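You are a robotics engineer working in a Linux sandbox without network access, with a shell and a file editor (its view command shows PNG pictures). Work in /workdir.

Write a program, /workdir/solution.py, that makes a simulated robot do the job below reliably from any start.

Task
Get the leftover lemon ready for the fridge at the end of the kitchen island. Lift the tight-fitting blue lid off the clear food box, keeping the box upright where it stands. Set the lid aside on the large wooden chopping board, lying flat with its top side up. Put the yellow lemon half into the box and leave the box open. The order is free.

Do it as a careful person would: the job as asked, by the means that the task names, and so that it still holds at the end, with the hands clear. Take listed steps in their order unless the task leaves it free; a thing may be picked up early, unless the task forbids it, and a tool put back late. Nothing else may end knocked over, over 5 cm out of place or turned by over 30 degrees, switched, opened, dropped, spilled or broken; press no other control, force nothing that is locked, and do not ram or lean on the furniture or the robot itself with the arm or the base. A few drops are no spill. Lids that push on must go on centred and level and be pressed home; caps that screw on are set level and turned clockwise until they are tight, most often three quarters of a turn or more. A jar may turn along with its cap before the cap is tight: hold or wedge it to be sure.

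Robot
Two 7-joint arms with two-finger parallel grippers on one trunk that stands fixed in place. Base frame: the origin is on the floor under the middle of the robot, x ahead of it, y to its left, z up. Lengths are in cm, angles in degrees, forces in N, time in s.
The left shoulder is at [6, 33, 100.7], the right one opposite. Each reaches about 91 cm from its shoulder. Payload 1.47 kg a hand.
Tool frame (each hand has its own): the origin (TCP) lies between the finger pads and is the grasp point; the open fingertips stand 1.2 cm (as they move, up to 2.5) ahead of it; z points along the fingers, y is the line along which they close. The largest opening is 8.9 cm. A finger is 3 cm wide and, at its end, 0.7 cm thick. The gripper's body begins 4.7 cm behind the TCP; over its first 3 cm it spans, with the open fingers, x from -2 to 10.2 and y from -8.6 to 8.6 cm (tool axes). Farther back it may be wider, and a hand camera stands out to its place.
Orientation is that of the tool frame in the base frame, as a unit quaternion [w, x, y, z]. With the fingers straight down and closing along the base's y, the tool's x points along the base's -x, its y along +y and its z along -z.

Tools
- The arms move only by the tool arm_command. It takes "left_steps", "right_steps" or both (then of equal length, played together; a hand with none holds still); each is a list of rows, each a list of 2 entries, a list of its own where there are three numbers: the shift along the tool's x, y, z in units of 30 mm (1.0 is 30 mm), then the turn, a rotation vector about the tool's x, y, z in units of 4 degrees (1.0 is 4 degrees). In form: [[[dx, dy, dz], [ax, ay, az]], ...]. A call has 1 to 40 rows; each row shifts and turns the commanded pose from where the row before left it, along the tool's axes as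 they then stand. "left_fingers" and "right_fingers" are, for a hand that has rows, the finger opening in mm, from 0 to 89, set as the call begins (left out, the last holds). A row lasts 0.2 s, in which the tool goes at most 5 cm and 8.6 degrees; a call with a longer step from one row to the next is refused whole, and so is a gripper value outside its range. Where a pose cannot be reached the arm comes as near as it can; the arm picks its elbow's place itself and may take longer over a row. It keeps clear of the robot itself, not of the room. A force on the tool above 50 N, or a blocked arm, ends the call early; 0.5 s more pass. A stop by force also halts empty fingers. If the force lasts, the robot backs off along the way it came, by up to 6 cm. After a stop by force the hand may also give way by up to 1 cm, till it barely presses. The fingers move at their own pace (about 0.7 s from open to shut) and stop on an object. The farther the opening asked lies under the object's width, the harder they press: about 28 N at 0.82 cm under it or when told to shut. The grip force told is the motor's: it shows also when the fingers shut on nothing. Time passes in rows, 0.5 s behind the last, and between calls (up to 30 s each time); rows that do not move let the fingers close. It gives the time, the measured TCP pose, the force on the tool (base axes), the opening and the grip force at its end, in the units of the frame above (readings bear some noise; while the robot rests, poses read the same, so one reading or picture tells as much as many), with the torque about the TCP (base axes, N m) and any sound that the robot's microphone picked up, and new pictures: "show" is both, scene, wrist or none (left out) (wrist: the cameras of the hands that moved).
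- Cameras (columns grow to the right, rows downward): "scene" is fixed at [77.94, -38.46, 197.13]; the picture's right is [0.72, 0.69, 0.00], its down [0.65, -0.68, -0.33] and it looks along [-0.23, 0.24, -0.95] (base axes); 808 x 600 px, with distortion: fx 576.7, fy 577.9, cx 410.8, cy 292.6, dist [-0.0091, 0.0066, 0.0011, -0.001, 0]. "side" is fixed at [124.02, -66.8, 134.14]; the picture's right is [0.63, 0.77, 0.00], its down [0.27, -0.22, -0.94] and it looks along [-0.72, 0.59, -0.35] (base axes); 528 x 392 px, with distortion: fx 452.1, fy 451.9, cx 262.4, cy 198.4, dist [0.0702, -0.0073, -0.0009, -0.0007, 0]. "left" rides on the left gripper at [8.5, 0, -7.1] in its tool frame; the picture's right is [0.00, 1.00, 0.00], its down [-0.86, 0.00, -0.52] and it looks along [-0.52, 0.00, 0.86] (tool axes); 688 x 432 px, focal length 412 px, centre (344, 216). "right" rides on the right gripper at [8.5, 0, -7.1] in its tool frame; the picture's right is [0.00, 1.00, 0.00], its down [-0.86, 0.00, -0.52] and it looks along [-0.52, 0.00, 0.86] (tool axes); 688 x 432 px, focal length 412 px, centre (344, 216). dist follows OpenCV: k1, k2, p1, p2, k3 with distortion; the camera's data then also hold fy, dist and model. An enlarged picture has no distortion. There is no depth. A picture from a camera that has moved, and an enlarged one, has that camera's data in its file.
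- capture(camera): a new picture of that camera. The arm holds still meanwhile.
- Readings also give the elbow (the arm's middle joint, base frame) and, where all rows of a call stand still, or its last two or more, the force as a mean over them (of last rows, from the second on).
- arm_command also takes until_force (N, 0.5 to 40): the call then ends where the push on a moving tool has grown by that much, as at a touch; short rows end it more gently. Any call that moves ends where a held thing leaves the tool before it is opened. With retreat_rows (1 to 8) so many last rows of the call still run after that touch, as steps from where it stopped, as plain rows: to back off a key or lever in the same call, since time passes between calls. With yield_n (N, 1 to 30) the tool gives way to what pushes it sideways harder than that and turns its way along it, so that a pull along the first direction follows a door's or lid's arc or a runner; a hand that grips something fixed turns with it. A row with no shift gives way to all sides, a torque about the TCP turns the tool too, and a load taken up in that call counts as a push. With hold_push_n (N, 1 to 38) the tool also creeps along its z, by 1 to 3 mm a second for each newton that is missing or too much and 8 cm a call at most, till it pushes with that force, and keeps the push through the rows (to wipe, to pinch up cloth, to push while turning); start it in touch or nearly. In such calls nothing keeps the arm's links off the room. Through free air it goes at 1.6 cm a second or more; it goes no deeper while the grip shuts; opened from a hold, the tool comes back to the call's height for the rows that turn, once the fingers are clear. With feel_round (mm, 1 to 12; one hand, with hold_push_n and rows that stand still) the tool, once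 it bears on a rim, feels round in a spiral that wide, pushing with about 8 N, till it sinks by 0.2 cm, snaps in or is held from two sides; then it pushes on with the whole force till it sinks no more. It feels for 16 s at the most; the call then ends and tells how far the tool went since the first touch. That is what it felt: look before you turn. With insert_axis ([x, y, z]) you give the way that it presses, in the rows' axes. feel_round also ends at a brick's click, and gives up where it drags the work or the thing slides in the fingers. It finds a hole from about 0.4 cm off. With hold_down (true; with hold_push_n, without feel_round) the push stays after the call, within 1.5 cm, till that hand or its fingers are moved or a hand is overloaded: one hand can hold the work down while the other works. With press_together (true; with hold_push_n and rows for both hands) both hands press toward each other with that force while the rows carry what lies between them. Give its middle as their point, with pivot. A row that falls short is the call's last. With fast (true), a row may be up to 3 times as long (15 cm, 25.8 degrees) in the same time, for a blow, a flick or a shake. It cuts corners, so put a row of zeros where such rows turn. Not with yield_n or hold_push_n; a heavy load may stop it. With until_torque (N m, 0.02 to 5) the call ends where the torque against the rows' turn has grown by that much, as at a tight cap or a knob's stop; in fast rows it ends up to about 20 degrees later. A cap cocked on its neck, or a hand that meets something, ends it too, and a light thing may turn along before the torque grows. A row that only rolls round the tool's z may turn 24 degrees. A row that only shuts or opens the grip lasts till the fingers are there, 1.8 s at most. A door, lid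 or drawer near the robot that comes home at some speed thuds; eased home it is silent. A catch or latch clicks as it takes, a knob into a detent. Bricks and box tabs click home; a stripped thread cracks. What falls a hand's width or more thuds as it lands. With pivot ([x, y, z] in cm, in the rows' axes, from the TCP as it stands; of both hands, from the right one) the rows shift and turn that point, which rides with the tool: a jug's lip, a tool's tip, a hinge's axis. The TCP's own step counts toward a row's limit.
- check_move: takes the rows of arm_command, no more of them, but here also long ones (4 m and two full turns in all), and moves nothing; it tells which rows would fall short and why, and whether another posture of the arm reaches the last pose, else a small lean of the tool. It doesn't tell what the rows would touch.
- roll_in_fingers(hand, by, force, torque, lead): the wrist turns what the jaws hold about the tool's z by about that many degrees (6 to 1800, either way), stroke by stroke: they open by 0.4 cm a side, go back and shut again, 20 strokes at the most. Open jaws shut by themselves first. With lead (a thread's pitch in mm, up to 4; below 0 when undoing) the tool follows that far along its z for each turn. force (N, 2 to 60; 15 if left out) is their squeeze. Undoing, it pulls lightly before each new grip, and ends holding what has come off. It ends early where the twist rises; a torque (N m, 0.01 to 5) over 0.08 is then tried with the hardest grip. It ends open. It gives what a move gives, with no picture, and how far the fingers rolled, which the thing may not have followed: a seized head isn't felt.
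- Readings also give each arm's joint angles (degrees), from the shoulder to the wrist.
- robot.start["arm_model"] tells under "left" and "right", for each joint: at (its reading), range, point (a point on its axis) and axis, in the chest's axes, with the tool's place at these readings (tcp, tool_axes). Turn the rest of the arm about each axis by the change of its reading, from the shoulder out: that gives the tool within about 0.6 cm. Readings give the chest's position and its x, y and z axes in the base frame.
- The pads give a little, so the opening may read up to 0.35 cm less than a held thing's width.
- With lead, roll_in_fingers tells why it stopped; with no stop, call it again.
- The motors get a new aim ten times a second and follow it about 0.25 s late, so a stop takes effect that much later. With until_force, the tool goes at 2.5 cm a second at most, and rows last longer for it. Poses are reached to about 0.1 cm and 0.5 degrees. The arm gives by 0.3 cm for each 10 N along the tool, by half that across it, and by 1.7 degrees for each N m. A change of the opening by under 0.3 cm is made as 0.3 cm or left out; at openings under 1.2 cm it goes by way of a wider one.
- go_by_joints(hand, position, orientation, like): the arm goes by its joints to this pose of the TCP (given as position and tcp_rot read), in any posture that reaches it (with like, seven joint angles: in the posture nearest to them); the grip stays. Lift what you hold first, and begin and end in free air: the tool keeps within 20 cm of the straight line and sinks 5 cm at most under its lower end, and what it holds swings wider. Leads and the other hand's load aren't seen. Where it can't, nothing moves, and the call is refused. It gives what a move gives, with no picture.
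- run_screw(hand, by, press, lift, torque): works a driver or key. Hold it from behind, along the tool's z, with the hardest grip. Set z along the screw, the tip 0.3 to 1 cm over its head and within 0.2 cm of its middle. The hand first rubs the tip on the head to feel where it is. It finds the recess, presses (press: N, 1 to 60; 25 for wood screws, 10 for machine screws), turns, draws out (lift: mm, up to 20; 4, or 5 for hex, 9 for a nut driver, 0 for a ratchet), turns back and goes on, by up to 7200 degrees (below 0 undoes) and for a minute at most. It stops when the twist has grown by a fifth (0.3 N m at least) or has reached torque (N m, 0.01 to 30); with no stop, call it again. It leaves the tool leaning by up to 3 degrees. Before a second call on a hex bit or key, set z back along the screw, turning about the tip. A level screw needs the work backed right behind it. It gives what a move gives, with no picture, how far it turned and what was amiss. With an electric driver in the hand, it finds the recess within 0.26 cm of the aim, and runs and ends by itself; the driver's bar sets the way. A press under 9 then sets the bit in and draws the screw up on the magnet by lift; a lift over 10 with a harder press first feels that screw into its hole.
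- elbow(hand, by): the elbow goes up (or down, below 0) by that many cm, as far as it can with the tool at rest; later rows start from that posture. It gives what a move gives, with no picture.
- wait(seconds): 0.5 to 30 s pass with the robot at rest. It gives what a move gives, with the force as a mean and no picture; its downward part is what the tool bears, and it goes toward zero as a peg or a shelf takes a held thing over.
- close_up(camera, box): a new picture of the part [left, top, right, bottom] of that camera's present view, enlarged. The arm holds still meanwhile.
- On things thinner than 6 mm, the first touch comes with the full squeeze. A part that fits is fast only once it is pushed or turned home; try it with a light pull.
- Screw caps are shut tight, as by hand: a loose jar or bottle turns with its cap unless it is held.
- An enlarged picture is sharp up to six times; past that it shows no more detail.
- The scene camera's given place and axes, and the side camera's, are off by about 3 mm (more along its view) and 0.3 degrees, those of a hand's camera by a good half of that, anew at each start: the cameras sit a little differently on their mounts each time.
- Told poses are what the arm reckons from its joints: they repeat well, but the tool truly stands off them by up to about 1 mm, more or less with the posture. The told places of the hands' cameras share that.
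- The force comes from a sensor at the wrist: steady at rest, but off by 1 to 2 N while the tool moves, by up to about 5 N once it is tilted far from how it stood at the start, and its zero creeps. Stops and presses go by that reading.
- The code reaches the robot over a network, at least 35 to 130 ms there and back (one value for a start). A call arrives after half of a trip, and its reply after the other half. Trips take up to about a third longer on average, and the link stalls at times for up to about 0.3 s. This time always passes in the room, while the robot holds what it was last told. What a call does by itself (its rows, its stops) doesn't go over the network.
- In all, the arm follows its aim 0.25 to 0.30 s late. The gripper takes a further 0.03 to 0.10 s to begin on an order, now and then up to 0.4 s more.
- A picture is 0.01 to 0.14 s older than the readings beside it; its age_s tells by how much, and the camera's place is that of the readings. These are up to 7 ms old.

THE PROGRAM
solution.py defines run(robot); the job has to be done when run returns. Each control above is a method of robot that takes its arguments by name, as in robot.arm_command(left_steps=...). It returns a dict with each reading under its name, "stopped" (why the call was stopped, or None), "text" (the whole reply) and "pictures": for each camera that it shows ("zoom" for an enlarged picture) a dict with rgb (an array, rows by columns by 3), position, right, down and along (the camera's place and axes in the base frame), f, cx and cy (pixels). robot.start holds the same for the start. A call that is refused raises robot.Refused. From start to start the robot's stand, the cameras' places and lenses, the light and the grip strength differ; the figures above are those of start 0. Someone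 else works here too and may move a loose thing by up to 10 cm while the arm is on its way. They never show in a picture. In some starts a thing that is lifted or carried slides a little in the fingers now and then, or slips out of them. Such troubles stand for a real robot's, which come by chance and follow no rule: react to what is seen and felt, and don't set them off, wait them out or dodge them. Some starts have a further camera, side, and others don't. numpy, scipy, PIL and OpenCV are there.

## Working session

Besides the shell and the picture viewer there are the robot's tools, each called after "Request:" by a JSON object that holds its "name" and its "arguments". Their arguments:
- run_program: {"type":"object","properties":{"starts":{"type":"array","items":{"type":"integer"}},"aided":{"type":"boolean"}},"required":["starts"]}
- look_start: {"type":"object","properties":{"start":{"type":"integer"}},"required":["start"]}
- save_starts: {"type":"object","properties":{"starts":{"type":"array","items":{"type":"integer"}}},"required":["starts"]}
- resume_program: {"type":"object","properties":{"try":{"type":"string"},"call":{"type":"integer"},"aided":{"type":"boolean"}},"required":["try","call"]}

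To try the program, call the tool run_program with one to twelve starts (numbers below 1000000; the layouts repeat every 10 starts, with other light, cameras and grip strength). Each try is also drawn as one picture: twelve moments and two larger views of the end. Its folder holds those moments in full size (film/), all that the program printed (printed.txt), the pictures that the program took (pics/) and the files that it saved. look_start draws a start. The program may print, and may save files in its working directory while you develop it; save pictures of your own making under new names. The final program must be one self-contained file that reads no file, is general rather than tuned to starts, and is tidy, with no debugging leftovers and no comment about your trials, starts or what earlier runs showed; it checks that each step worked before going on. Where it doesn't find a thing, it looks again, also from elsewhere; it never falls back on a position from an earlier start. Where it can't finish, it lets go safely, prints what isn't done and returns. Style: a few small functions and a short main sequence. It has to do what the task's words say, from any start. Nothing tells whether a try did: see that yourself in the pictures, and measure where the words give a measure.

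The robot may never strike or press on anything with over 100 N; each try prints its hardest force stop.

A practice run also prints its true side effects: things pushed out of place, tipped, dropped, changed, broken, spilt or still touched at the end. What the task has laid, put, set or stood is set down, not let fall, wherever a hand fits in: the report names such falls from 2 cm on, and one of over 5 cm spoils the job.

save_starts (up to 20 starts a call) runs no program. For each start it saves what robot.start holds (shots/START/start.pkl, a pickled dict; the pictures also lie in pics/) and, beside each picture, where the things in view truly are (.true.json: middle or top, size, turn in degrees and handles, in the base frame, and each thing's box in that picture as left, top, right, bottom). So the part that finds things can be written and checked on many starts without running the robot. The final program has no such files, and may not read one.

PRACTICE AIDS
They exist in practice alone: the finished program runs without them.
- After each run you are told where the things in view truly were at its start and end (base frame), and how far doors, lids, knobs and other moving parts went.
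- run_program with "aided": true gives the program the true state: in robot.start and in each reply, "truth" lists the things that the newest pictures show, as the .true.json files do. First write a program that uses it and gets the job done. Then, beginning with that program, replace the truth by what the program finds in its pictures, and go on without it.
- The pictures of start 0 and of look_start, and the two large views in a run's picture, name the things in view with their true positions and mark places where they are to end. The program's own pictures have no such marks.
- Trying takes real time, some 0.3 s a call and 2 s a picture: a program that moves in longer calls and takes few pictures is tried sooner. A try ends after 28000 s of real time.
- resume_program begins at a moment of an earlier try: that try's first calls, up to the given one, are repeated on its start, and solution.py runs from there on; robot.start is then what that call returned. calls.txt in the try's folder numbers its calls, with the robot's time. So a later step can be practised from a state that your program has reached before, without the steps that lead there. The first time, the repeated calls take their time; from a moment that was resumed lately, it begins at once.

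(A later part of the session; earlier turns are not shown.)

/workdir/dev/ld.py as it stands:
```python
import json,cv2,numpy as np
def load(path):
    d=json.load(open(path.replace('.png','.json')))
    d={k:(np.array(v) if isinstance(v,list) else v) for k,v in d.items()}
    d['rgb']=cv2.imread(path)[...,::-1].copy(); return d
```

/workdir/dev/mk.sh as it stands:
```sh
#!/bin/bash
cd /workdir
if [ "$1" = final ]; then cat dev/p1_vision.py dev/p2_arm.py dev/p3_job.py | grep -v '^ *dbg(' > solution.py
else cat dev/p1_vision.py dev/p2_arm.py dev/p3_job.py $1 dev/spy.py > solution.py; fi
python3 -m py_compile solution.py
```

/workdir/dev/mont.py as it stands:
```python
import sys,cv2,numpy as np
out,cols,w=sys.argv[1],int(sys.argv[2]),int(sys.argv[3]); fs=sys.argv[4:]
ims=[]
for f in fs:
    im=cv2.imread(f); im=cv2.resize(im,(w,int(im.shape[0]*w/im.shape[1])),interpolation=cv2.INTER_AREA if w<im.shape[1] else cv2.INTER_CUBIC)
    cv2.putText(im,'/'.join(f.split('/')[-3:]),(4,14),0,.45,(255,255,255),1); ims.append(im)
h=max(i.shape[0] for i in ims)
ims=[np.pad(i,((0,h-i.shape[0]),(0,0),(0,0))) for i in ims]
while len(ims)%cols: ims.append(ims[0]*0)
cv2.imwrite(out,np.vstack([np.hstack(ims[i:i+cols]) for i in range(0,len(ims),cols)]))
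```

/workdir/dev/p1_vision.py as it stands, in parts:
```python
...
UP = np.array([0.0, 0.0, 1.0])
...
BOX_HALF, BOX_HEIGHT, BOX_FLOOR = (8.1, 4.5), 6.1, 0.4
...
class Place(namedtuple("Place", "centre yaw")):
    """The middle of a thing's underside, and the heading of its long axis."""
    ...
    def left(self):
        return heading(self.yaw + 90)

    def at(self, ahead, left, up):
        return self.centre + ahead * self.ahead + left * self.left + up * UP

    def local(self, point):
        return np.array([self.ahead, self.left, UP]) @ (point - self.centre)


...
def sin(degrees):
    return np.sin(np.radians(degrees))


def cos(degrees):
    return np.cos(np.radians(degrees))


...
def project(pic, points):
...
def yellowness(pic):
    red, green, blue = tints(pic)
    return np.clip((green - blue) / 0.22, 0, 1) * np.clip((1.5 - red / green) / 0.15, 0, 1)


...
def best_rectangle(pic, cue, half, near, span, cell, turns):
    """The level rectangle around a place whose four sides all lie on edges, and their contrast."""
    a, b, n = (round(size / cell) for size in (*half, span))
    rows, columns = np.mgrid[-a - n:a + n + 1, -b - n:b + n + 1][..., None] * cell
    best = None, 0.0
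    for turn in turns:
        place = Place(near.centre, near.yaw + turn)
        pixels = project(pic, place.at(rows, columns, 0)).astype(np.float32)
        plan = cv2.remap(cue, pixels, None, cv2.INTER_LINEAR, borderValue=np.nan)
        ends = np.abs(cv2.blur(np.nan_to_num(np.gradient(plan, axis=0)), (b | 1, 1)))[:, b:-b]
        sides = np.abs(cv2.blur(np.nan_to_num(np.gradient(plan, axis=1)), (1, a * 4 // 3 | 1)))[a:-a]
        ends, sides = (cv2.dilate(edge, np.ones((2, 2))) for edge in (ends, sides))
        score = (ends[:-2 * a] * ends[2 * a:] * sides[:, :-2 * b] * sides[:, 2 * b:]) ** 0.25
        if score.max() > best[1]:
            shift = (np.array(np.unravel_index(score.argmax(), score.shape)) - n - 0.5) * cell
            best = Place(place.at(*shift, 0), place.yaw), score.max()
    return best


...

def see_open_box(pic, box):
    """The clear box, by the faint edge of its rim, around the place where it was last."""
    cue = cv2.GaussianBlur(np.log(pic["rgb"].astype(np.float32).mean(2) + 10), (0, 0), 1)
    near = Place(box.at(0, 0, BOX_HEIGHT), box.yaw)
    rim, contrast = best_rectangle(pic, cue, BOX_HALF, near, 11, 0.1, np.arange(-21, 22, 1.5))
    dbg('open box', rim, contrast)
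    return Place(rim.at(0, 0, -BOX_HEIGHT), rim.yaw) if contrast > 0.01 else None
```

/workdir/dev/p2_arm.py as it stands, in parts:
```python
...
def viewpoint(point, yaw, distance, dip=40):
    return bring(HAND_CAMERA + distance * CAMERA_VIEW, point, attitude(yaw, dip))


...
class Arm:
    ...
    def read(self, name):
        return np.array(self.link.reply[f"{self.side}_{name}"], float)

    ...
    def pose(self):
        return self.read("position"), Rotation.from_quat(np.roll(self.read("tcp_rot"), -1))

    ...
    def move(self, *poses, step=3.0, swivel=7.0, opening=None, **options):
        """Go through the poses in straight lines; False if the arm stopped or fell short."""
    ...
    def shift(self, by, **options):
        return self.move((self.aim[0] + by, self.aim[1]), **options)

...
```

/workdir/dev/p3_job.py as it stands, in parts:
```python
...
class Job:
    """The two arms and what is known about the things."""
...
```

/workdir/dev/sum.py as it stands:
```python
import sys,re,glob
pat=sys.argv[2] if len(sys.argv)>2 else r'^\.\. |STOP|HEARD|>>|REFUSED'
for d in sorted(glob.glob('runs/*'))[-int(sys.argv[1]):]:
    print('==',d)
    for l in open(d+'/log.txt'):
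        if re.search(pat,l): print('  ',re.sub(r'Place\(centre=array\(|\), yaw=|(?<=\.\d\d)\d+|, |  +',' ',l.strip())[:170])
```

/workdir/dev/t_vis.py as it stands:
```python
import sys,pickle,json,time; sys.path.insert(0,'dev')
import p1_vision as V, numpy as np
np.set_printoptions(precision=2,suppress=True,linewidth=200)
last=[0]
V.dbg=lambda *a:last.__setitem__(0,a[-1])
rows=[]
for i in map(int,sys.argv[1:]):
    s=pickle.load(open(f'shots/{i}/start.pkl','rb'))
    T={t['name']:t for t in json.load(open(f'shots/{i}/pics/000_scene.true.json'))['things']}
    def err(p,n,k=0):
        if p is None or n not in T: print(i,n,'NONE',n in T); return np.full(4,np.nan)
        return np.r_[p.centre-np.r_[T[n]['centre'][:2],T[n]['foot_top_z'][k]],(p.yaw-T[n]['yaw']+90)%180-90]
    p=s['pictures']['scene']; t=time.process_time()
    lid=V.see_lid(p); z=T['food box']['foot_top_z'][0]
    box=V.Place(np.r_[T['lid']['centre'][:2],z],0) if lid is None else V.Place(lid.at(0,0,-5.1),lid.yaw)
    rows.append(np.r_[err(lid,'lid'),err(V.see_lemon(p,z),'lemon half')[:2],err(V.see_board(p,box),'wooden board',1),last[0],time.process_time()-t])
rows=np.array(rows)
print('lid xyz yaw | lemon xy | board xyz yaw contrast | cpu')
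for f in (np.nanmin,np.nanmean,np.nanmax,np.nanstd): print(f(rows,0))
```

```bash
cd /workdir; f(){ echo == $1; sed -n "/^#$2 /,/^#$3 /p" runs/015_start$1/log.txt | sed 's/ M\[[^]]*\]//; s/cmd //; s/Place(centre=array//; s/^  */    /' | grep -v capture | cut -c1-150; }; f 11 56 66; f 11 79 90; f 12 57 62; f 12 79 84; f 3 61 65; f 3 83 87; f 8 19 25; f 8 63 73
```

```text
== 11
#56 t88.4  | L [69.94 39.01 93.97] F[0.0 -0.1 0.5] g7.15/0.2
#57 t90.1 left_fingers=59.0 | L [69.94 39.02 93.98] F[-0.1 0.0 0.6] g5.83/0.5
#58 t91.4 left_fingers=55.9 | L [69.94 39.04 94.0] F[-0.1 0.5 1.0] g5.59/1.1
    lemon half ([70.2 39.1 93.2] 93.0 0)
#59 t93.6 left_fingers=52.8 | L [69.96 39.02 94.03] F[-0.4 0.0 0.2] g5.4/2.7 STOP row 3 (left hand): the held thing left the tool
#60 t94.9 left_fingers=55.9 | L [69.96 39.02 94.03] F[-0.3 -0.2 0.0] g5.64/0.1
    lemon half ([70.2 39.0 93.2] 93.0 0)
#61 t97.2 left_fingers=51.3 | L [69.96 39.02 94.04] F[-0.3 -0.2 0.0] g5.28/5.8
    lemon half ([70.2 39.1 93.2] 93.0 0)
#63 t99.6  | L [69.89 39.08 103.25] F[-0.1 -0.4 -0.5] g5.28/6.2
    lemon half ([70.2 39.1 102.4] 93.0 0)
#64 t102.9  | L [61.94 22.0 108.66] F[0.0 -0.3 0.0] g4.99/0.3 STOP row 12 (left hand): the held thing left the tool HEARD thud
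    lemon half ([63.8 25.7 93.2] 135.0 0)
.. open box ([55.47, 10.13, 97.83]), yaw=3.530820060678115) 0.054250337
.. held [-0.08 -0.08  2.31] True
#66 t104.9 left_fingers=60.9 | L [61.93 21.98 108.65] F[-0.1 -0.3 -0.3] g6.12/0.1
== 11
#79 t122.5  | L [63.42 25.73 93.95] F[-0.4 -0.3 0.1] g7.2/0.0
#80 t124.0 left_fingers=59.0 | L [63.43 25.73 93.95] F[-0.3 -0.2 0.0] g5.92/0.2
#81 t125.3 left_fingers=55.9 | L [63.43 25.73 93.95] F[0.1 -0.6 0.2] g5.59/0.1
#82 t127.0 left_fingers=52.8 | L [63.43 25.71 93.99] F[-0.1 -0.2 0.0] g5.44/0.0 STOP row 3 (left hand): the held thing left the tool
#83 t128.4 left_fingers=49.7 | L [63.43 25.72 94.0] F[0.0 -0.3 0.0] g5.16/6.2
#85 t130.9  | L [63.43 25.6 103.21] F[-0.2 -0.4 -0.4] g5.16/6.1
    lemon half ([63.8 25.6 102.4] 135.0 0)
#86 t134.9  | L [56.69 10.82 112.18] F[0.0 0.0 -0.2] g5.16/6.2
    lemon half ([56.7 11.2 111.3] -124.0 0)
    lemon half ([56.6 11.3 111.3] -124.0 0)
.. open box ([57.25, 10.52, 97.83]), yaw=2.030820060678115) 0.060404737
.. held [-0.03  0.03  2.27] False
#88 t138.1  | L [56.66 10.33 101.06] F[-0.4 -0.1 -0.2] g5.16/5.9
    lemon half ([56.6 10.7 100.2] -124.0 0)
#89 t142.2 until_force=2 | L [56.69 10.35 95.3] F[-0.2 0.0 0.1] g5.16/5.9
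    lemon half ([56.7 10.7 94.5] -124.0 0)
#90 t144.9 until_force=1.5 | L [56.73 10.33 94.42] F[0.0 -0.7 0.4] g5.16/5.9 STOP row 10 (left hand): touch; the commanded pose now lies on the row's 
== 12
#57 t86.7 left_fingers=52.8 | L [71.74 34.91 93.81] F[-0.1 0.1 0.6] g5.5/3.9
    lemon half ([71.7 34.9 92.8] 92.0 0)
#58 t88.0 left_fingers=55.9 | L [71.74 34.91 93.81] F[-0.2 0.2 0.4] g5.5/3.5
#59 t89.2 left_fingers=51.9 | L [71.73 34.9 93.81] F[-0.2 0.0 0.4] g5.42/6.5
#61 t91.0  | L [71.65 34.97 99.25] F[0.2 0.0 0.0] g5.15/0.0 STOP row 5 (left hand): the held thing left the tool
#62 t92.4 left_fingers=62.5 | L [71.68 34.95 99.29] F[0.1 0.0 0.2] g6.28/0.0
== 12
#79 t117.2 left_fingers=55.9 | L [71.76 35.01 93.85] F[0.3 0.0 0.5] g5.42/3.4
#80 t118.6 left_fingers=51.8 | L [71.76 35.0 93.85] F[0.2 -0.1 0.5] g5.38/6.3
#82 t121.0  | L [71.7 35.06 102.9] F[0.3 0.1 -0.5] g5.38/6.6
    lemon half ([71.7 35.0 101.9] 92.0 0)
#83 t123.5  | L [64.99 21.12 107.48] F[0.0 0.1 0.3] g5.11/0.1 STOP row 10 (left hand): the held thing left the tool HEARD thud
    lemon half ([66.8 24.6 92.8] 124.0 0)
== 3
#61 t87.8 left_fingers=55.9 | L [71.14 41.67 93.89] F[0.2 0.3 0.6] g5.56/0.2
    lemon half ([71.3 41.6 93.0] 94.0 0)
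#62 t89.0 left_fingers=52.8 | L [71.14 41.67 93.89] F[0.0 0.2 0.4] g5.44/4.7
#64 t90.8  | L [71.14 41.64 101.46] F[0.4 0.3 0.8] g5.24/0.0 STOP row 7 (left hand): the held thing left the tool
    lemon half ([71.2 41.5 93.0] 93.0 0)
#65 t92.3 left_fingers=63.4 | L [71.12 41.67 101.4] F[0.1 -0.1 -0.1] g6.32/0.1
== 3
#83 t117.0 left_fingers=55.9 | L [70.94 41.51 93.92] F[0.0 0.6 0.4] g5.56/0.4
    lemon half ([71.2 41.4 93.0] 93.0 0)
#84 t118.5 left_fingers=52.8 | L [70.94 41.51 93.93] F[0.3 0.4 0.3] g5.44/4.5
#86 t121.1  | L [71.0 41.46 103.08] F[0.1 0.1 0.3] g5.24/0.1 STOP row 8 (left hand): the held thing left the tool
    lemon half ([71.2 41.0 93.0] 92.0 0)
#87 t122.5 left_fingers=63.4 | L [71.0 41.47 103.08] F[0.3 0.2 0.1] g6.32/0.0
== 8
#19 t32.2 until_force=2.0 | R [60.33 2.18 97.41] F[1.6 -0.9 2.4] g2.69/0.1 (L z93.55 F0.0) STOP row 8 (right hand): touch; the commanded pose now lies
    food box ([61.9 8.5 94.0] -179.0 0)
    lid ([61.9 8.5 96.9] -179.0 0)
.. wall [-1.46 -3.83  4.99] [60.28  4.48 96.08]
#20 t33.7  | R [60.33 1.42 97.47] F[1.7 -0.3 2.2] g2.69/0.1 (L z93.55 F0.1)
#21 t35.2 right_fingers=0.0 | R [60.33 1.44 97.32] F[2.2 -0.9 2.3] g1.73/28.1 (L z93.62 F2.9)
    food box ([61.9 8.5 94.1] -179.0 0)
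    lid ([61.8 8.5 97.0] -179.0 0)
.. pinch [60.28  3.74 95.98]
#22 t36.3  | R [60.41 1.34 97.97] F[1.4 -1.5 1.8] g0.0/21.5 (L z93.53 F0.8) STOP row 1 (right hand): the held thing left the tool
    food box ([61.9 8.7 94.0] -178.0 0)
    lid ([61.9 8.7 96.9] -178.0 0)
#23 t38.2  | R [60.44 1.31 97.71] F[1.3 -1.2 3.2] g0.0/22.4 (L z93.53 F0.2) STOP row 4 (right hand): the held thing left the tool
    food box ([61.9 8.8 94.0] -178.0 0)
    lid ([61.9 8.8 96.9] -178.0 0)
#24 t39.7 right_fingers=27.0 | R [60.44 1.31 97.71] F[1.5 -0.5 2.3] g2.69/0.1 (L z93.53 F0.4)
#25 t41.3  | R [60.53 -2.68 97.73] F[1.7 -0.2 2.3] g2.69/0.2 (L z93.53 F0.1)
== 8
#63 t96.0  | L [75.85 36.5 93.63] F[-0.1 0.3 0.2] g7.2/0.1
#64 t97.3 left_fingers=59.0 | L [75.88 36.4 93.64] F[0.1 0.1 -0.1] g5.88/0.1
#65 t98.5 left_fingers=55.9 | L [75.88 36.41 93.65] F[-0.2 0.3 0.0] g5.59/0.1
#66 t100.0 left_fingers=52.8 | L [75.86 36.42 93.57] F[-0.4 0.0 -0.1] g5.4/2.4 STOP row 3 (left hand): the held thing left the tool
    lemon half ([76.5 36.5 92.4] 91.0 0)
#67 t101.2 left_fingers=55.9 | L [75.87 36.41 93.56] F[-0.3 0.1 -0.1] g5.64/0.0
#68 t102.6 left_fingers=51.1 | L [75.87 36.41 93.56] F[-0.5 0.1 -0.3] g5.33/4.3
#70 t104.8  | L [75.83 36.41 102.52] F[-0.2 0.3 -0.6] g5.33/3.5
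    lemon half ([76.5 36.5 101.4] 91.0 0)
#71 t108.9  | L [64.1 11.07 110.38] F[0.0 0.3 -0.2] g5.33/3.9
    lemon half ([64.3 11.6 109.2] 163.0 0)
    lemon half ([64.3 11.7 109.2] 163.0 0)
.. open box ([64.81,  1.87, 97.19]), yaw=-12.315822278284193) 0.06818464
.. held [-0.22  0.09  2.48] False
#73 t111.7  | L [61.55 8.1 100.78] F[-0.2 0.1 -0.6] g5.33/3.7
```

```bash
cd /workdir; cat > dev/x1.py <<'E'

def run(robot):
    job = Job(robot); arm = job.left
    out=[]
    for d in [1]*9+[-1]*8+[1]*8:
        arm.shift(1.1*d*UP, step=1.2)
        t=[a for a in job.link.reply['truth'] if a['name']=='lemon half'][0]
        out.append(f"{arm.pose[0][2]-t['centre'][2]:.2f}/{arm.read('grip_force')}")
        if arm.read('grip_force')<0.5: break
    print(*out); print(job.link.reply['stopped'])
E
dev/mk.sh dev/x1.py; P=runs/015_start4/pics; ls $P | grep left.png | head -8; python3 dev/sum.py 12 'open box|in box' | tr '\n' ' ' | sed 's/== /\n/g; s/  */ /g; s/\.\. open box//g' | cut -c1-260
```

```text
000_left.png
007_left.png
015_left.png
017_left.png
024_left.png
027_left.png
034_left.png
036_left.png

runs/015_start1 
runs/015_start10  [57.84 -8.87 97.39] 1.64 ) 0.07  [55.57 -9.44 97.39] -2.85 ) 0.07 .. in box [56.78 -0.51 91.69] -1.85 ) 
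runs/015_start11  [55.47 10.13 97.83] 3.53 ) 0.05  [57.17 10.23 97.83] 3.53 ) 0.07 .. in box None  [57.25 10.52 97.83] 2.03 ) 0.06  [57.27 10.24 97.83] 3.53 ) 0.07 .. in box [56.8 10.45 92.13] 3.63 ) 
runs/015_start12  [53.6 -5.5 97.55] 10.00 ) 0.05 .. in box None  [58.48 13.25 97.55] 1.00 ) 0.06  [57.99 6.64 97.55] 2.50 ) 0.06 .. in box None  [57.99 6.64 97.55] 2.50 ) 0.05  [58.03 -1.86 97.55] -0.49 ) 0.06 .. in box [57.91 6.41 91.85] -87.65 ) 
runs/015_start2  [58.1 6.44 97.54] 2.14 ) 0.05  [58.11 6.14 97.54] 2.14 ) 0.06 .. in box [57.86 6.29 91.84] 2.20 ) 
runs/015_start3  [58.85 12.58 97.68] 4.27 ) 0.07 .. in box None  [58.73 12.88 97.68] 4.27 ) 0.07 .. in box None  [62.46 3.51 97.68] -1.72 ) 0.06  [58.84 12.68 97.68] 4.27 ) 0.07 .. in box [58.4 12.81 91.98] 3.65 ) 
runs/015_start4 
runs/015_start5  [57.4 11.9 96.77] 5.99 ) 0.05  [60.99 3.22 96.77] 4.49 ) 0.05 .. in box [60. 11.89 91.07] 4.51 ) 
runs/015_start6  [55.86 -2.9 98.1 ] -2.34 ) 0.06  [58.11 3.22 98.1 ] -2.34 ) 0.05 .. in box [57.77 3.15 92.4 ] -2.09 ) 
runs/015_start7  [53.03 2.75 97.55] -3.30 ) 0.05  [53.02 2.55 97.55] -3.30 ) 0.05 .. in box [52.66 2.54 91.85] -2.84 ) 
runs/015_start8  [64.81 1.87 97.19] -12.31 ) 0.06  [62.1 8.8 97.19] 1.18 ) 0.06 .. in box [61.66 8.43 91.49] -88.57 ) 
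runs/015_start9  [56.28 5.95 96.65] 1.58 ) 0.07  [56.28 5.75 96.65] 1.58 ) 0.06 .. in box [55.78 5.8 90.95] -86.59 ) 
```

Request:
{"name": "resume_program", "arguments": {"try": "015_start3", "call": 62, "aided": true}}

```text
start 3: the program ran to its end; ended at 91 s after 3 calls; force stops 0; side effects: none; picture: runs/016_start3/film.png
truly, at the start (base frame, cm): food box middle [58.3, 12.7, 94.6], turned -176.0 degrees; lid middle [58.3, 12.7, 97.5], turned -176.0 degrees; wooden board middle [61.8, -23.1, 92.7], turned -176.0 degrees; lemon half middle [71.3, 41.7, 93.0], turned 94.0 degrees
truly, at the end (base frame, cm): food box middle [58.5, 12.5, 94.6], turned -175.0 degrees; lid middle [61.2, -22.1, 95.6], turned -176.0 degrees; wooden board middle [61.8, -23.1, 92.7], turned -176.0 degrees; lemon half middle [71.2, 41.5, 93.0], turned 93.0 degrees; orange half middle [89.9, 33.0, 93.4], turned 94.0 degrees
0.87/4.7 0.85/3.7 4.22/0.0
None
```

```bash
cd /workdir; sed -i 's/    out=\[\]/    out=[]; arm.grip(4.7)/' dev/x1.py; dev/mk.sh dev/x1.py; python3 dev/mont.py /tmp/m.png 3 430 runs/015_start4/pics/017_left.png runs/015_start10/pics/017_left.png runs/015_start9/pics/017_left.png $(ls runs/015_start10/pics/*left.png | tail -2) $(ls runs/015_start5/pics/*left.png | tail -1) $(ls runs/015_start12/pics/*left.png | tail -1) $(ls runs/015_start8/pics/*left.png | tail -1)  $(ls runs/015_start3/pics/*left.png | tail -1)
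```

```text
(no output)
```

Request:
{"name": "resume_program", "arguments": {"try": "015_start3", "call": 62, "aided": true}}

```text
start 3: the program ran to its end; ended at 111 s after 26 calls; force stops 0; side effects: lemon half is still touched; picture: runs/017_start3/film.png
truly, at the start (base frame, cm): food box middle [58.3, 12.7, 94.6], turned -176.0 degrees; lid middle [58.3, 12.7, 97.5], turned -176.0 degrees; wooden board middle [61.8, -23.1, 92.7], turned -176.0 degrees; lemon half middle [71.3, 41.7, 93.0], turned 94.0 degrees
truly, at the end (base frame, cm): food box middle [58.5, 12.5, 94.6], turned -175.0 degrees; lid middle [61.2, -22.1, 95.6], turned -176.0 degrees; wooden board middle [61.8, -23.1, 92.7], turned -176.0 degrees; lemon half middle [71.3, 41.5, 102.8], turned 94.0 degrees; orange half middle [89.9, 33.0, 93.4], turned 94.0 degrees
0.85/16.4 0.90/17.3 0.84/17.1 0.84/16.6 0.83/16.8 0.85/17.2 0.84/16.7 0.84/17.0 0.93/17.1 0.90/17.3 0.86/17.3 0.91/16.6 0.87/17.2 0.88/17.1 0.84/17.1 0.91/16.9 0.93/17.0 0.86/16.8 0.94/16.9 0.93/17.4 0.85/17.1 0.89/17.5 0.86/16.9 0.91/16.7 0.94/16.6
None
```

View /tmp/m.png

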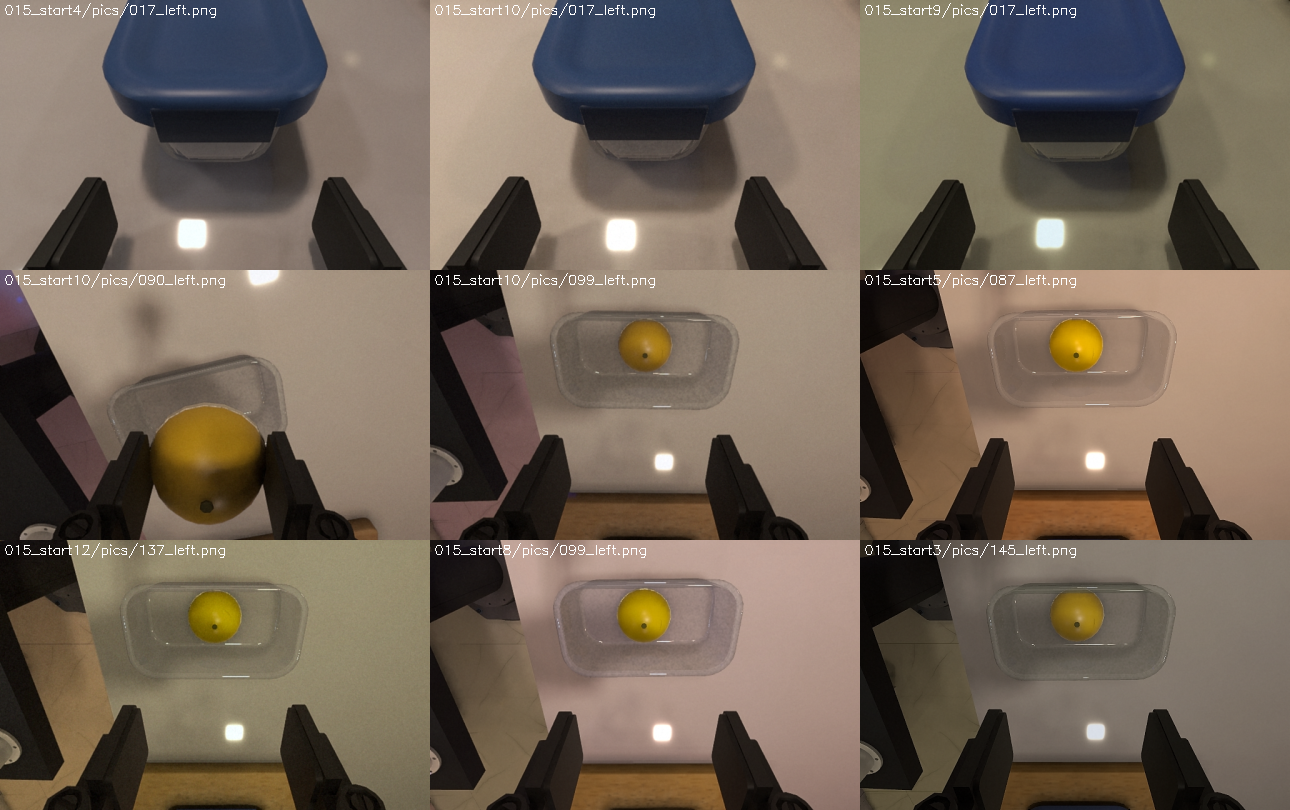

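```bash
cd /workdir; sed -i 's/arm.grip(4.7)/arm.grip(5.7); arm.grip(5.0)/' dev/x1.py; dev/mk.sh dev/x1.py; grep -rl -i "broken" runs/*/printed.txt | head
```

```text
(no output)
```

Request:
{"name": "resume_program", "arguments": {"try": "015_start3", "call": 62, "aided": true}}

```text
start 3: the program ran to its end; ended at 112 s after 27 calls; force stops 0; side effects: lemon half is still touched; picture: runs/018_start3/film.png
truly, at the start (base frame, cm): food box middle [58.3, 12.7, 94.6], turned -176.0 degrees; lid middle [58.3, 12.7, 97.5], turned -176.0 degrees; wooden board middle [61.8, -23.1, 92.7], turned -176.0 degrees; lemon half middle [71.3, 41.7, 93.0], turned 94.0 degrees
truly, at the end (base frame, cm): food box middle [58.5, 12.5, 94.6], turned -175.0 degrees; lid middle [61.2, -22.1, 95.6], turned -176.0 degrees; wooden board middle [61.8, -23.1, 92.7], turned -176.0 degrees; lemon half middle [71.3, 41.6, 102.8], turned 94.0 degrees; orange half middle [89.9, 33.0, 93.4], turned 94.0 degrees
0.89/10.1 0.87/9.9 0.92/9.4 0.85/9.6 0.86/10.0 0.85/9.4 0.95/1.1 0.93/9.2 0.96/9.4 0.99/9.1 1.03/9.0 0.97/9.4 0.98/9.1 0.91/8.8 0.97/9.4 0.95/9.1 0.98/9.1 1.00/8.9 1.01/8.8 1.02/9.2 1.01/9.0 0.97/8.6 1.02/8.7 1.00/8.9 0.93/8.5
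None
```

Request:
{"name": "resume_program", "arguments": {"try": "015_start12", "call": 59, "aided": true}}

```text
start 12: the program ran to its end; ended at 108 s after 20 calls; force stops 0; side effects: none; picture: runs/019_start12/film.png
truly, at the start (base frame, cm): food box middle [57.7, 6.3, 94.4], turned -178.0 degrees; lid middle [57.7, 6.3, 97.3], turned -178.0 degrees; wooden board middle [60.0, -29.6, 92.5], turned -178.0 degrees; lemon half middle [71.7, 34.8, 92.8], turned 92.0 degrees
truly, at the end (base frame, cm): food box middle [57.9, 6.3, 94.4], turned -178.0 degrees; lid middle [59.5, -29.5, 95.4], turned -178.0 degrees; wooden board middle [60.0, -29.6, 92.5], turned -178.0 degrees; lemon half middle [71.7, 34.8, 92.8], turned 92.0 degrees; orange half middle [90.1, 25.5, 93.2], turned 92.0 degrees
1.06/9.1 1.00/9.0 1.01/9.4 1.01/9.0 1.02/8.8 1.03/8.7 1.01/9.4 0.98/9.3 1.01/8.8 1.00/8.8 1.02/9.1 0.96/9.0 1.01/9.1 0.97/8.9 0.96/9.5 1.00/8.7 1.02/8.7 3.23/0.2
stopped in row 1 (left hand): the held thing left the tool; the commanded pose is now the measured one
```

Request:
{"name": "resume_program", "arguments": {"try": "015_start11", "call": 61, "aided": true}}

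```text
start 11: the program ran to its end; ended at 121 s after 25 calls; force stops 0; side effects: none; picture: runs/020_start11/film.png
truly, at the start (base frame, cm): food box middle [56.9, 10.4, 94.7], turned -177.0 degrees; lid middle [56.9, 10.4, 97.7], turned -177.0 degrees; wooden board middle [60.1, -25.5, 92.8], turned -177.0 degrees; lemon half middle [70.2, 39.2, 93.2], turned 93.0 degrees
truly, at the end (base frame, cm): food box middle [57.1, 10.3, 94.8], turned -176.0 degrees; lid middle [59.8, -25.2, 95.8], turned -177.0 degrees; wooden board middle [60.1, -25.5, 92.8], turned -177.0 degrees; lemon half middle [70.2, 39.2, 93.2], turned 86.0 degrees; orange half middle [88.8, 30.3, 93.6], turned 93.0 degrees
0.87/7.6 0.91/8.3 0.90/8.4 0.88/7.7 0.89/7.6 0.86/8.3 0.92/8.1 0.82/8.3 0.95/8.0 0.90/7.7 0.94/8.5 0.85/8.0 0.82/7.6 0.87/8.7 0.84/8.7 0.88/8.2 0.91/8.1 0.88/8.6 0.95/8.0 0.86/8.2 0.85/7.9 0.90/7.9 8.53/0.0
stopped in row 1 (left hand): the held thing left the tool; the commanded pose is now the measured one
```

```bash
cd /workdir; cat > dev/depth.py <<'E'
import sys,re,glob,numpy as np
num=lambda s:[float(x) for x in re.findall(r'-?\d+\.?\d*',s)]
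for d in sorted(glob.glob(f'runs/{sys.argv[1]}_*')):
    o=d[5:]
    for l in open(d+'/log.txt'):
        if l.startswith('        lid'): lid=num(l)
        if l.startswith(('.. wall','.. pinch')):
            p=np.array(num(l)[-3:])-lid[:3]; y=np.radians(lid[3]+180)
            o+=f" {l[3:8]} d={4.9-p[0]*np.sin(y)+p[1]*np.cos(y):.2f} z={p[2]:.2f}"
    print(o)
E
python3 dev/depth.py 015; sed -n '/^#17 /,/^#30 /p' runs/015_start1/log.txt | sed 's/cmd //; s/^  */    /' | cut -c1-150
```

```text
015_start1 wall  d=1.09 z=-0.96 pinch d=0.38 z=-0.91
015_start10 wall  d=0.99 z=-0.93 pinch d=0.25 z=-0.95
015_start11 wall  d=1.01 z=-0.95 pinch d=0.32 z=-0.93
015_start12 wall  d=0.97 z=-0.85 pinch d=0.24 z=-0.88
015_start2 wall  d=1.00 z=-0.83 pinch d=0.28 z=-0.87
015_start3 wall  d=0.98 z=-0.94 pinch d=0.31 z=-0.90
015_start4
015_start5 wall  d=0.93 z=-0.92 pinch d=0.20 z=-0.97
015_start6 wall  d=1.09 z=-0.93 pinch d=0.41 z=-0.91
015_start7 wall  d=1.01 z=-0.87 pinch d=0.36 z=-0.91
015_start8 wall  d=0.91 z=-0.82 pinch d=0.17 z=-1.02 wall  d=0.93 z=-0.83 pinch d=0.24 z=-1.04
015_start9 wall  d=0.99 z=-0.97 pinch d=0.34 z=-0.95
#17 t27.2 until_force=5 | L [51.29 9.95 94.17] F[0.3 -0.1 -0.2] M[0.13 -0.06 0.12] g8.88/0.1
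    orange half ([88.8 30.3 93.6] 93.0 0)
#18 t28.7 left_fingers=0.0 | L [51.23 9.95 94.21] F[0.2 -0.2 -0.2] M[0.14 -0.07 0.1] g7.84/27.5
    food box ([57.0 10.3 94.8] -176.0 0)
    lid ([57.0 10.3 97.7] -176.0 0)
#19 t31.1 right_fingers=27.0 | R [55.91 1.58 98.03] F[-0.3 -0.3 0.1] M[0.02 -0.03 -0.02] g2.68/0.0 (L z94.21 F-0.3)
#20 t32.6 until_force=3 | R [55.77 3.56 98.03] F[0.1 -0.3 -0.2] M[0.06 -0.02 0.03] g2.68/0.1 (L z94.21 F0.4)
#21 t34.7 until_force=2.0 | R [55.74 4.08 98.06] F[0.1 -1.2 -0.2] M[0.05 -0.03 0.01] g2.68/0.2 (L z94.21 F0.0) STOP row 7 (right hand): touch; the com
.. wall [-1.53 -3.84  5.  ] [55.59  6.38 96.74]
#22 t36.4  | R [55.81 3.37 98.09] F[0.0 -0.2 -0.1] M[0.05 -0.02 0.02] g2.68/0.0 (L z94.21 F0.0)
#23 t37.9 right_fingers=0.0 | R [55.8 3.38 98.12] F[-0.1 -0.2 0.6] M[0.03 -0.02 0.0] g1.72/27.7 (L z94.21 F0.5)
.. pinch [55.66  5.68 96.79]
#24 t38.7  | L [51.22 10.0 94.21] F[-0.9 0.8 3.8] M[0.17 0.03 0.06] g7.84/28.0
#25 t39.6  | R [55.79 3.37 98.13] F[0.4 0.1 -1.8] M[-0.02 -0.09 0.0] g1.72/27.7 (L z94.21 F3.6)
#26 t40.4  | L [51.25 9.96 94.21] F[-2.3 1.6 7.4] M[0.21 -0.06 0.1] g7.84/28.4
#27 t41.3  | R [55.83 3.37 98.21] F[1.1 -1.9 -5.6] M[-0.14 -0.22 0.06] g1.72/28.0 (L z94.23 F7.3)
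    food box ([57.0 10.3 94.8] -176.0 1)
#28 t42.1  | L [51.27 9.96 94.23] F[-3.4 1.6 10.2] M[0.06 -0.16 0.13] g7.84/27.9
    lid ([57.0 10.3 97.7] -176.0 1)
#29 t43.0  | R [55.84 3.37 98.3] F[1.8 -1.0 -9.4] M[-0.24 -0.3 0.01] g1.72/28.2 (L z94.26 F9.7)
    food box ([57.1 10.3 94.9] -176.0 1)
    lid ([57.0 10.3 97.8] -176.0 1)
#30 t43.9  | L [51.37 9.94 94.19] F[-1.4 2.0 13.2] M[0.33 -0.1 0.08] g7.84/28.0 HEARD pop
```

```bash
cd /workdir; python3 - <<'E'
s=open('dev/p1_vision.py').read()
s=s.replace('''        ends = np.abs(cv2.blur(np.nan_to_num(np.gradient(plan, axis=0)), (b | 1, 1)))[:, b:-b]
        sides = np.abs(cv2.blur(np.nan_to_num(np.gradient(plan, axis=1)), (1, a * 4 // 3 | 1)))[a:-a]
''','''        along, across = np.tanh(np.nan_to_num(np.gradient(plan)))
        ends = np.abs(cv2.blur(along, (b | 1, 1)))[:, b:-b]
        sides = np.abs(cv2.blur(across, (1, a * 4 // 3 | 1)))[a:-a]
''')
a=s.index('def see_open_box')
s=s[:a]+'''def see_open_box(pic, box):
    """The clear box, by the faint edge of its rim, around the place where it was last."""
    light = np.log(pic["rgb"][..., 0].astype(np.float32) + 10)
    cue = GAIN * (cv2.GaussianBlur(light, (0, 0), 1.2) - SUB*cv2.GaussianBlur(light, (0, 0), 4))
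    near = Place(box.at(0, 0, BOX_HEIGHT), box.yaw)
    rim, contrast = best_rectangle(pic, cue, BOX_HALF, near, 11, 0.1, np.arange(-21, 22, 1.5))
    dbg('open box', rim, contrast)
    return Place(rim.at(0, 0, -BOX_HEIGHT), rim.yaw) if contrast > 0.01 else None
'''
open('dev/p1_vision.py','w').write(s)
E
cat > dev/t_box.py <<'E'
import sys,re,glob,time; sys.path.insert(0,'dev')
import p1_vision as V, numpy as np
from ld import load
np.set_printoptions(precision=2,suppress=True,linewidth=200)
last=[0]; V.dbg=lambda *a:last.__setitem__(0,a[-1])
num=lambda s:[float(x) for x in re.findall(r'-?\d+\.?\d*',s)]
data=[]
for d in sorted(sum((glob.glob(f'runs/{r}_*') for r in sys.argv[1:]),[])):
    b=[num(l) for l in open(d+'/log.txt') if l.startswith('        food box')][-1]
    box=V.Place(np.array(b[:3])-[0,0,3.05],(b[3]+90)%180-90)
    for f in sorted(glob.glob(d+'/pics/*left.png'))[1:]:
        p=load(f); px=V.project(p,box.at(0,0,6.1))
        if p['along'][1]<-.4 and abs(px[0]-344)<40 and p['position'][2]>b[2]+20 and V.yellowness(p)[330,344]<.5: data.append((f,p,box))
print(len(data))
def test():
    E=[];N=[]
    for f,p,box in data:
        s=V.see_open_box(p,V.Place(box.centre+[1.03,-1.52,0],box.yaw+2)); E.append(np.r_[box.local(s.centre)[:2],s.yaw-box.yaw,last[0]] if s else [99,99,99,last[0]])
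        n=0
        for o in ((14,0,0),(-14,0,0),(0,14,0),(0,-14,0)): V.see_open_box(p,V.Place(box.at(*o),box.yaw)); n=max(n,last[0])
        N.append(n)
    E=np.array(E); ok=np.abs(E[:,:2]).max(1)<1
    print('ok',ok.sum(),'mean',E[ok].mean(0),'min',E[ok].min(0),'max',E[ok].max(0),'false',np.round([np.mean(N),np.max(N),np.min(E[:,3]/N)],2))
if __name__=='__main__':
  if 'GAIN' in open('dev/p1_vision.py').read():
    for V.GAIN in (50,150,400):
        for V.SUB in (0,1): print(V.GAIN,V.SUB,end=' '); test()
  else: test()
E
python3 dev/t_box.py 015
```

```text
16
50 0 ok 16 mean [ 0.12  0.01 -0.16  0.93] min [-0.41 -0.21 -1.    0.84] max [0.43 0.21 0.5  0.96] false [0.65 0.74 1.28]
50 1 ok 16 mean [ 0.1   0.14 -0.34  0.9 ] min [-0.41 -0.11 -1.    0.74] max [0.37 0.4  0.5  0.94] false [0.53 0.6  1.54]
150 0 ok 16 mean [ 0.09  0.26 -0.16  0.99] min [-0.26 -0.11 -1.    0.94] max [0.43 0.4  0.5  1.  ] false [0.83 0.9  1.1 ]
150 1 ok 16 mean [ 0.07  0.17 -0.34  0.98] min [-0.41 -0.19 -1.    0.88] max [0.38 0.41 0.5  1.  ] false [0.7  0.8  1.24]
400 0 ok 16 mean [ 0.06  0.27 -0.06  1.  ] min [-0.26 -0.11 -1.    0.97] max [0.33 0.69 0.5  1.  ] false [0.94 0.97 1.03]
400 1 ok 16 mean [ 0.16  0.08 -0.34  0.99] min [-0.39 -0.6  -1.    0.9 ] max [0.68 0.4  0.5  1.  ] false [0.81 0.91 1.09]
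```

```bash
cd /workdir; sed -i 's/(50,150,400)/(15,25,35)/; s/for V.SUB in (0,1)/for V.SUB in (1,)/' dev/t_box.py; python3 dev/t_box.py 015; python3 dev/t_vis.py $(seq 0 39)
cat > dev/x1.py <<'E'

def run(robot):
    job = Job(robot); arm = job.left
    job.box = Place(np.array([61.7,8.4,91.08]), 1.18)
    print(arm.read('joint angles'))
    p=viewpoint(job.box.at(0, -4, BOX_HEIGHT), job.box.yaw + 90, 25, 78)
    print(robot.check_move(left_steps=arm.rows([p],1.8,6))['text'])
    arm.move(p,step=1.8,swivel=6)
    print(job.link.reply['text'][:600], p[0])
    arm.move(p,p,p)
    print(arm.pose[0],arm.read('joint angles'))
E
dev/mk.sh dev/x1.py
```

```text
16
15 1 ok 16 mean [ 0.1   0.16 -0.25  0.52] min [-0.41 -0.41 -1.    0.39] max [0.38 0.4  0.5  0.6 ] false [0.31 0.38 1.18]
25 1 ok 16 mean [ 0.11  0.1  -0.34  0.71] min [-0.41 -0.41 -1.    0.54] max [0.37 0.4  0.5  0.79] false [0.4  0.49 1.36]
35 1 ok 16 mean [ 0.11  0.1  -0.34  0.82] min [-0.41 -0.41 -1.    0.65] max [0.37 0.4  0.5  0.88] false [0.46 0.54 1.51]
lid xyz yaw | lemon xy | board xyz yaw contrast | cpu
[-1.15 -0.54 -3.01 -0.77 -0.89 -0.73 -1.18 -1.02 -3.01 -0.77  0.26  0.28]
[-0.19  0.3  -1.33  0.31  0.02  0.25 -0.12 -0.13 -1.35  0.31  0.33  0.31]
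[1.54 1.44 0.08 1.03 1.06 1.98 1.38 1.14 0.08 1.03 0.38 0.38]
[0.54 0.48 0.65 0.35 0.43 0.56 0.57 0.54 0.65 0.35 0.03 0.02]
```

Request:
{"name": "resume_program", "arguments": {"try": "015_start8", "call": 70}}

```text
start 8: the program ran to its end; ended at 110 s after 3 calls; force stops 0; side effects: lemon half is still touched; picture: runs/021_start8/film.png
truly, at the start (base frame, cm): food box middle [61.8, 8.4, 94.0], turned -179.0 degrees; lid middle [61.8, 8.4, 96.9], turned -179.0 degrees; wooden board middle [63.2, -27.5, 92.1], turned -179.0 degrees; lemon half middle [76.4, 36.6, 92.4], turned 91.0 degrees
truly, at the end (base frame, cm): food box middle [62.0, 8.9, 94.0], turned -178.0 degrees; lid middle [63.7, -27.9, 95.0], turned -179.0 degrees; wooden board middle [63.2, -27.5, 92.1], turned -179.0 degrees; lemon half middle [64.1, 11.7, 109.3], turned 164.0 degrees; orange half middle [94.6, 26.8, 92.8], turned 91.0 degrees
[ 13.7  41.6 -30.9  56.1  21.8  74.5  -9.1]
left hand would fall short: row 17, 18, 19, 20 (row 17: the arm is stretched; short by 1.0 cm and 2.0 degrees; no clear posture reaches the last pose from here; it does with the tool turned by [1.0, -29.0, -6.0] degrees about the base axes)
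t: 108.8
left_position: [64.07, 11.22, 110.44]
left_tcp_rot: [-0.064, 0.784, 0.612, 0.082]
left_force: [-0.1, -0.1, -0.8]
left_moment: [0.02, -0.02, -0.01]
left_finger_gap: 5.33
left_grip_force: 4.0
left_joint angles: [33.8, 49.9, -36.3, 23.3, 16.0, 111.0, 90.7]
left_elbow: [28.59, 21.59, 116.32]
left hand out of reach, approached as far as the arm can: row 17 (row 17: the arm is stretched; short by 1.0 cm and 2.0 degrees)
right_position: [54.55, -37.21, 120.27]
right_tcp_rot: [-0.164, 0.834, 0.355, 0.389]
right_force: [1.7, -0.3, 0.9]
right_moment: [-0.03, 0.29, 0.18]
right_finger_gap: 2.4
ri [ 61.75   5.81 112.2 ]
[ 63.93  11.11 110.41] [ 33.1  50.8 -35.8  21.3  16.1 112.   91.5]
```

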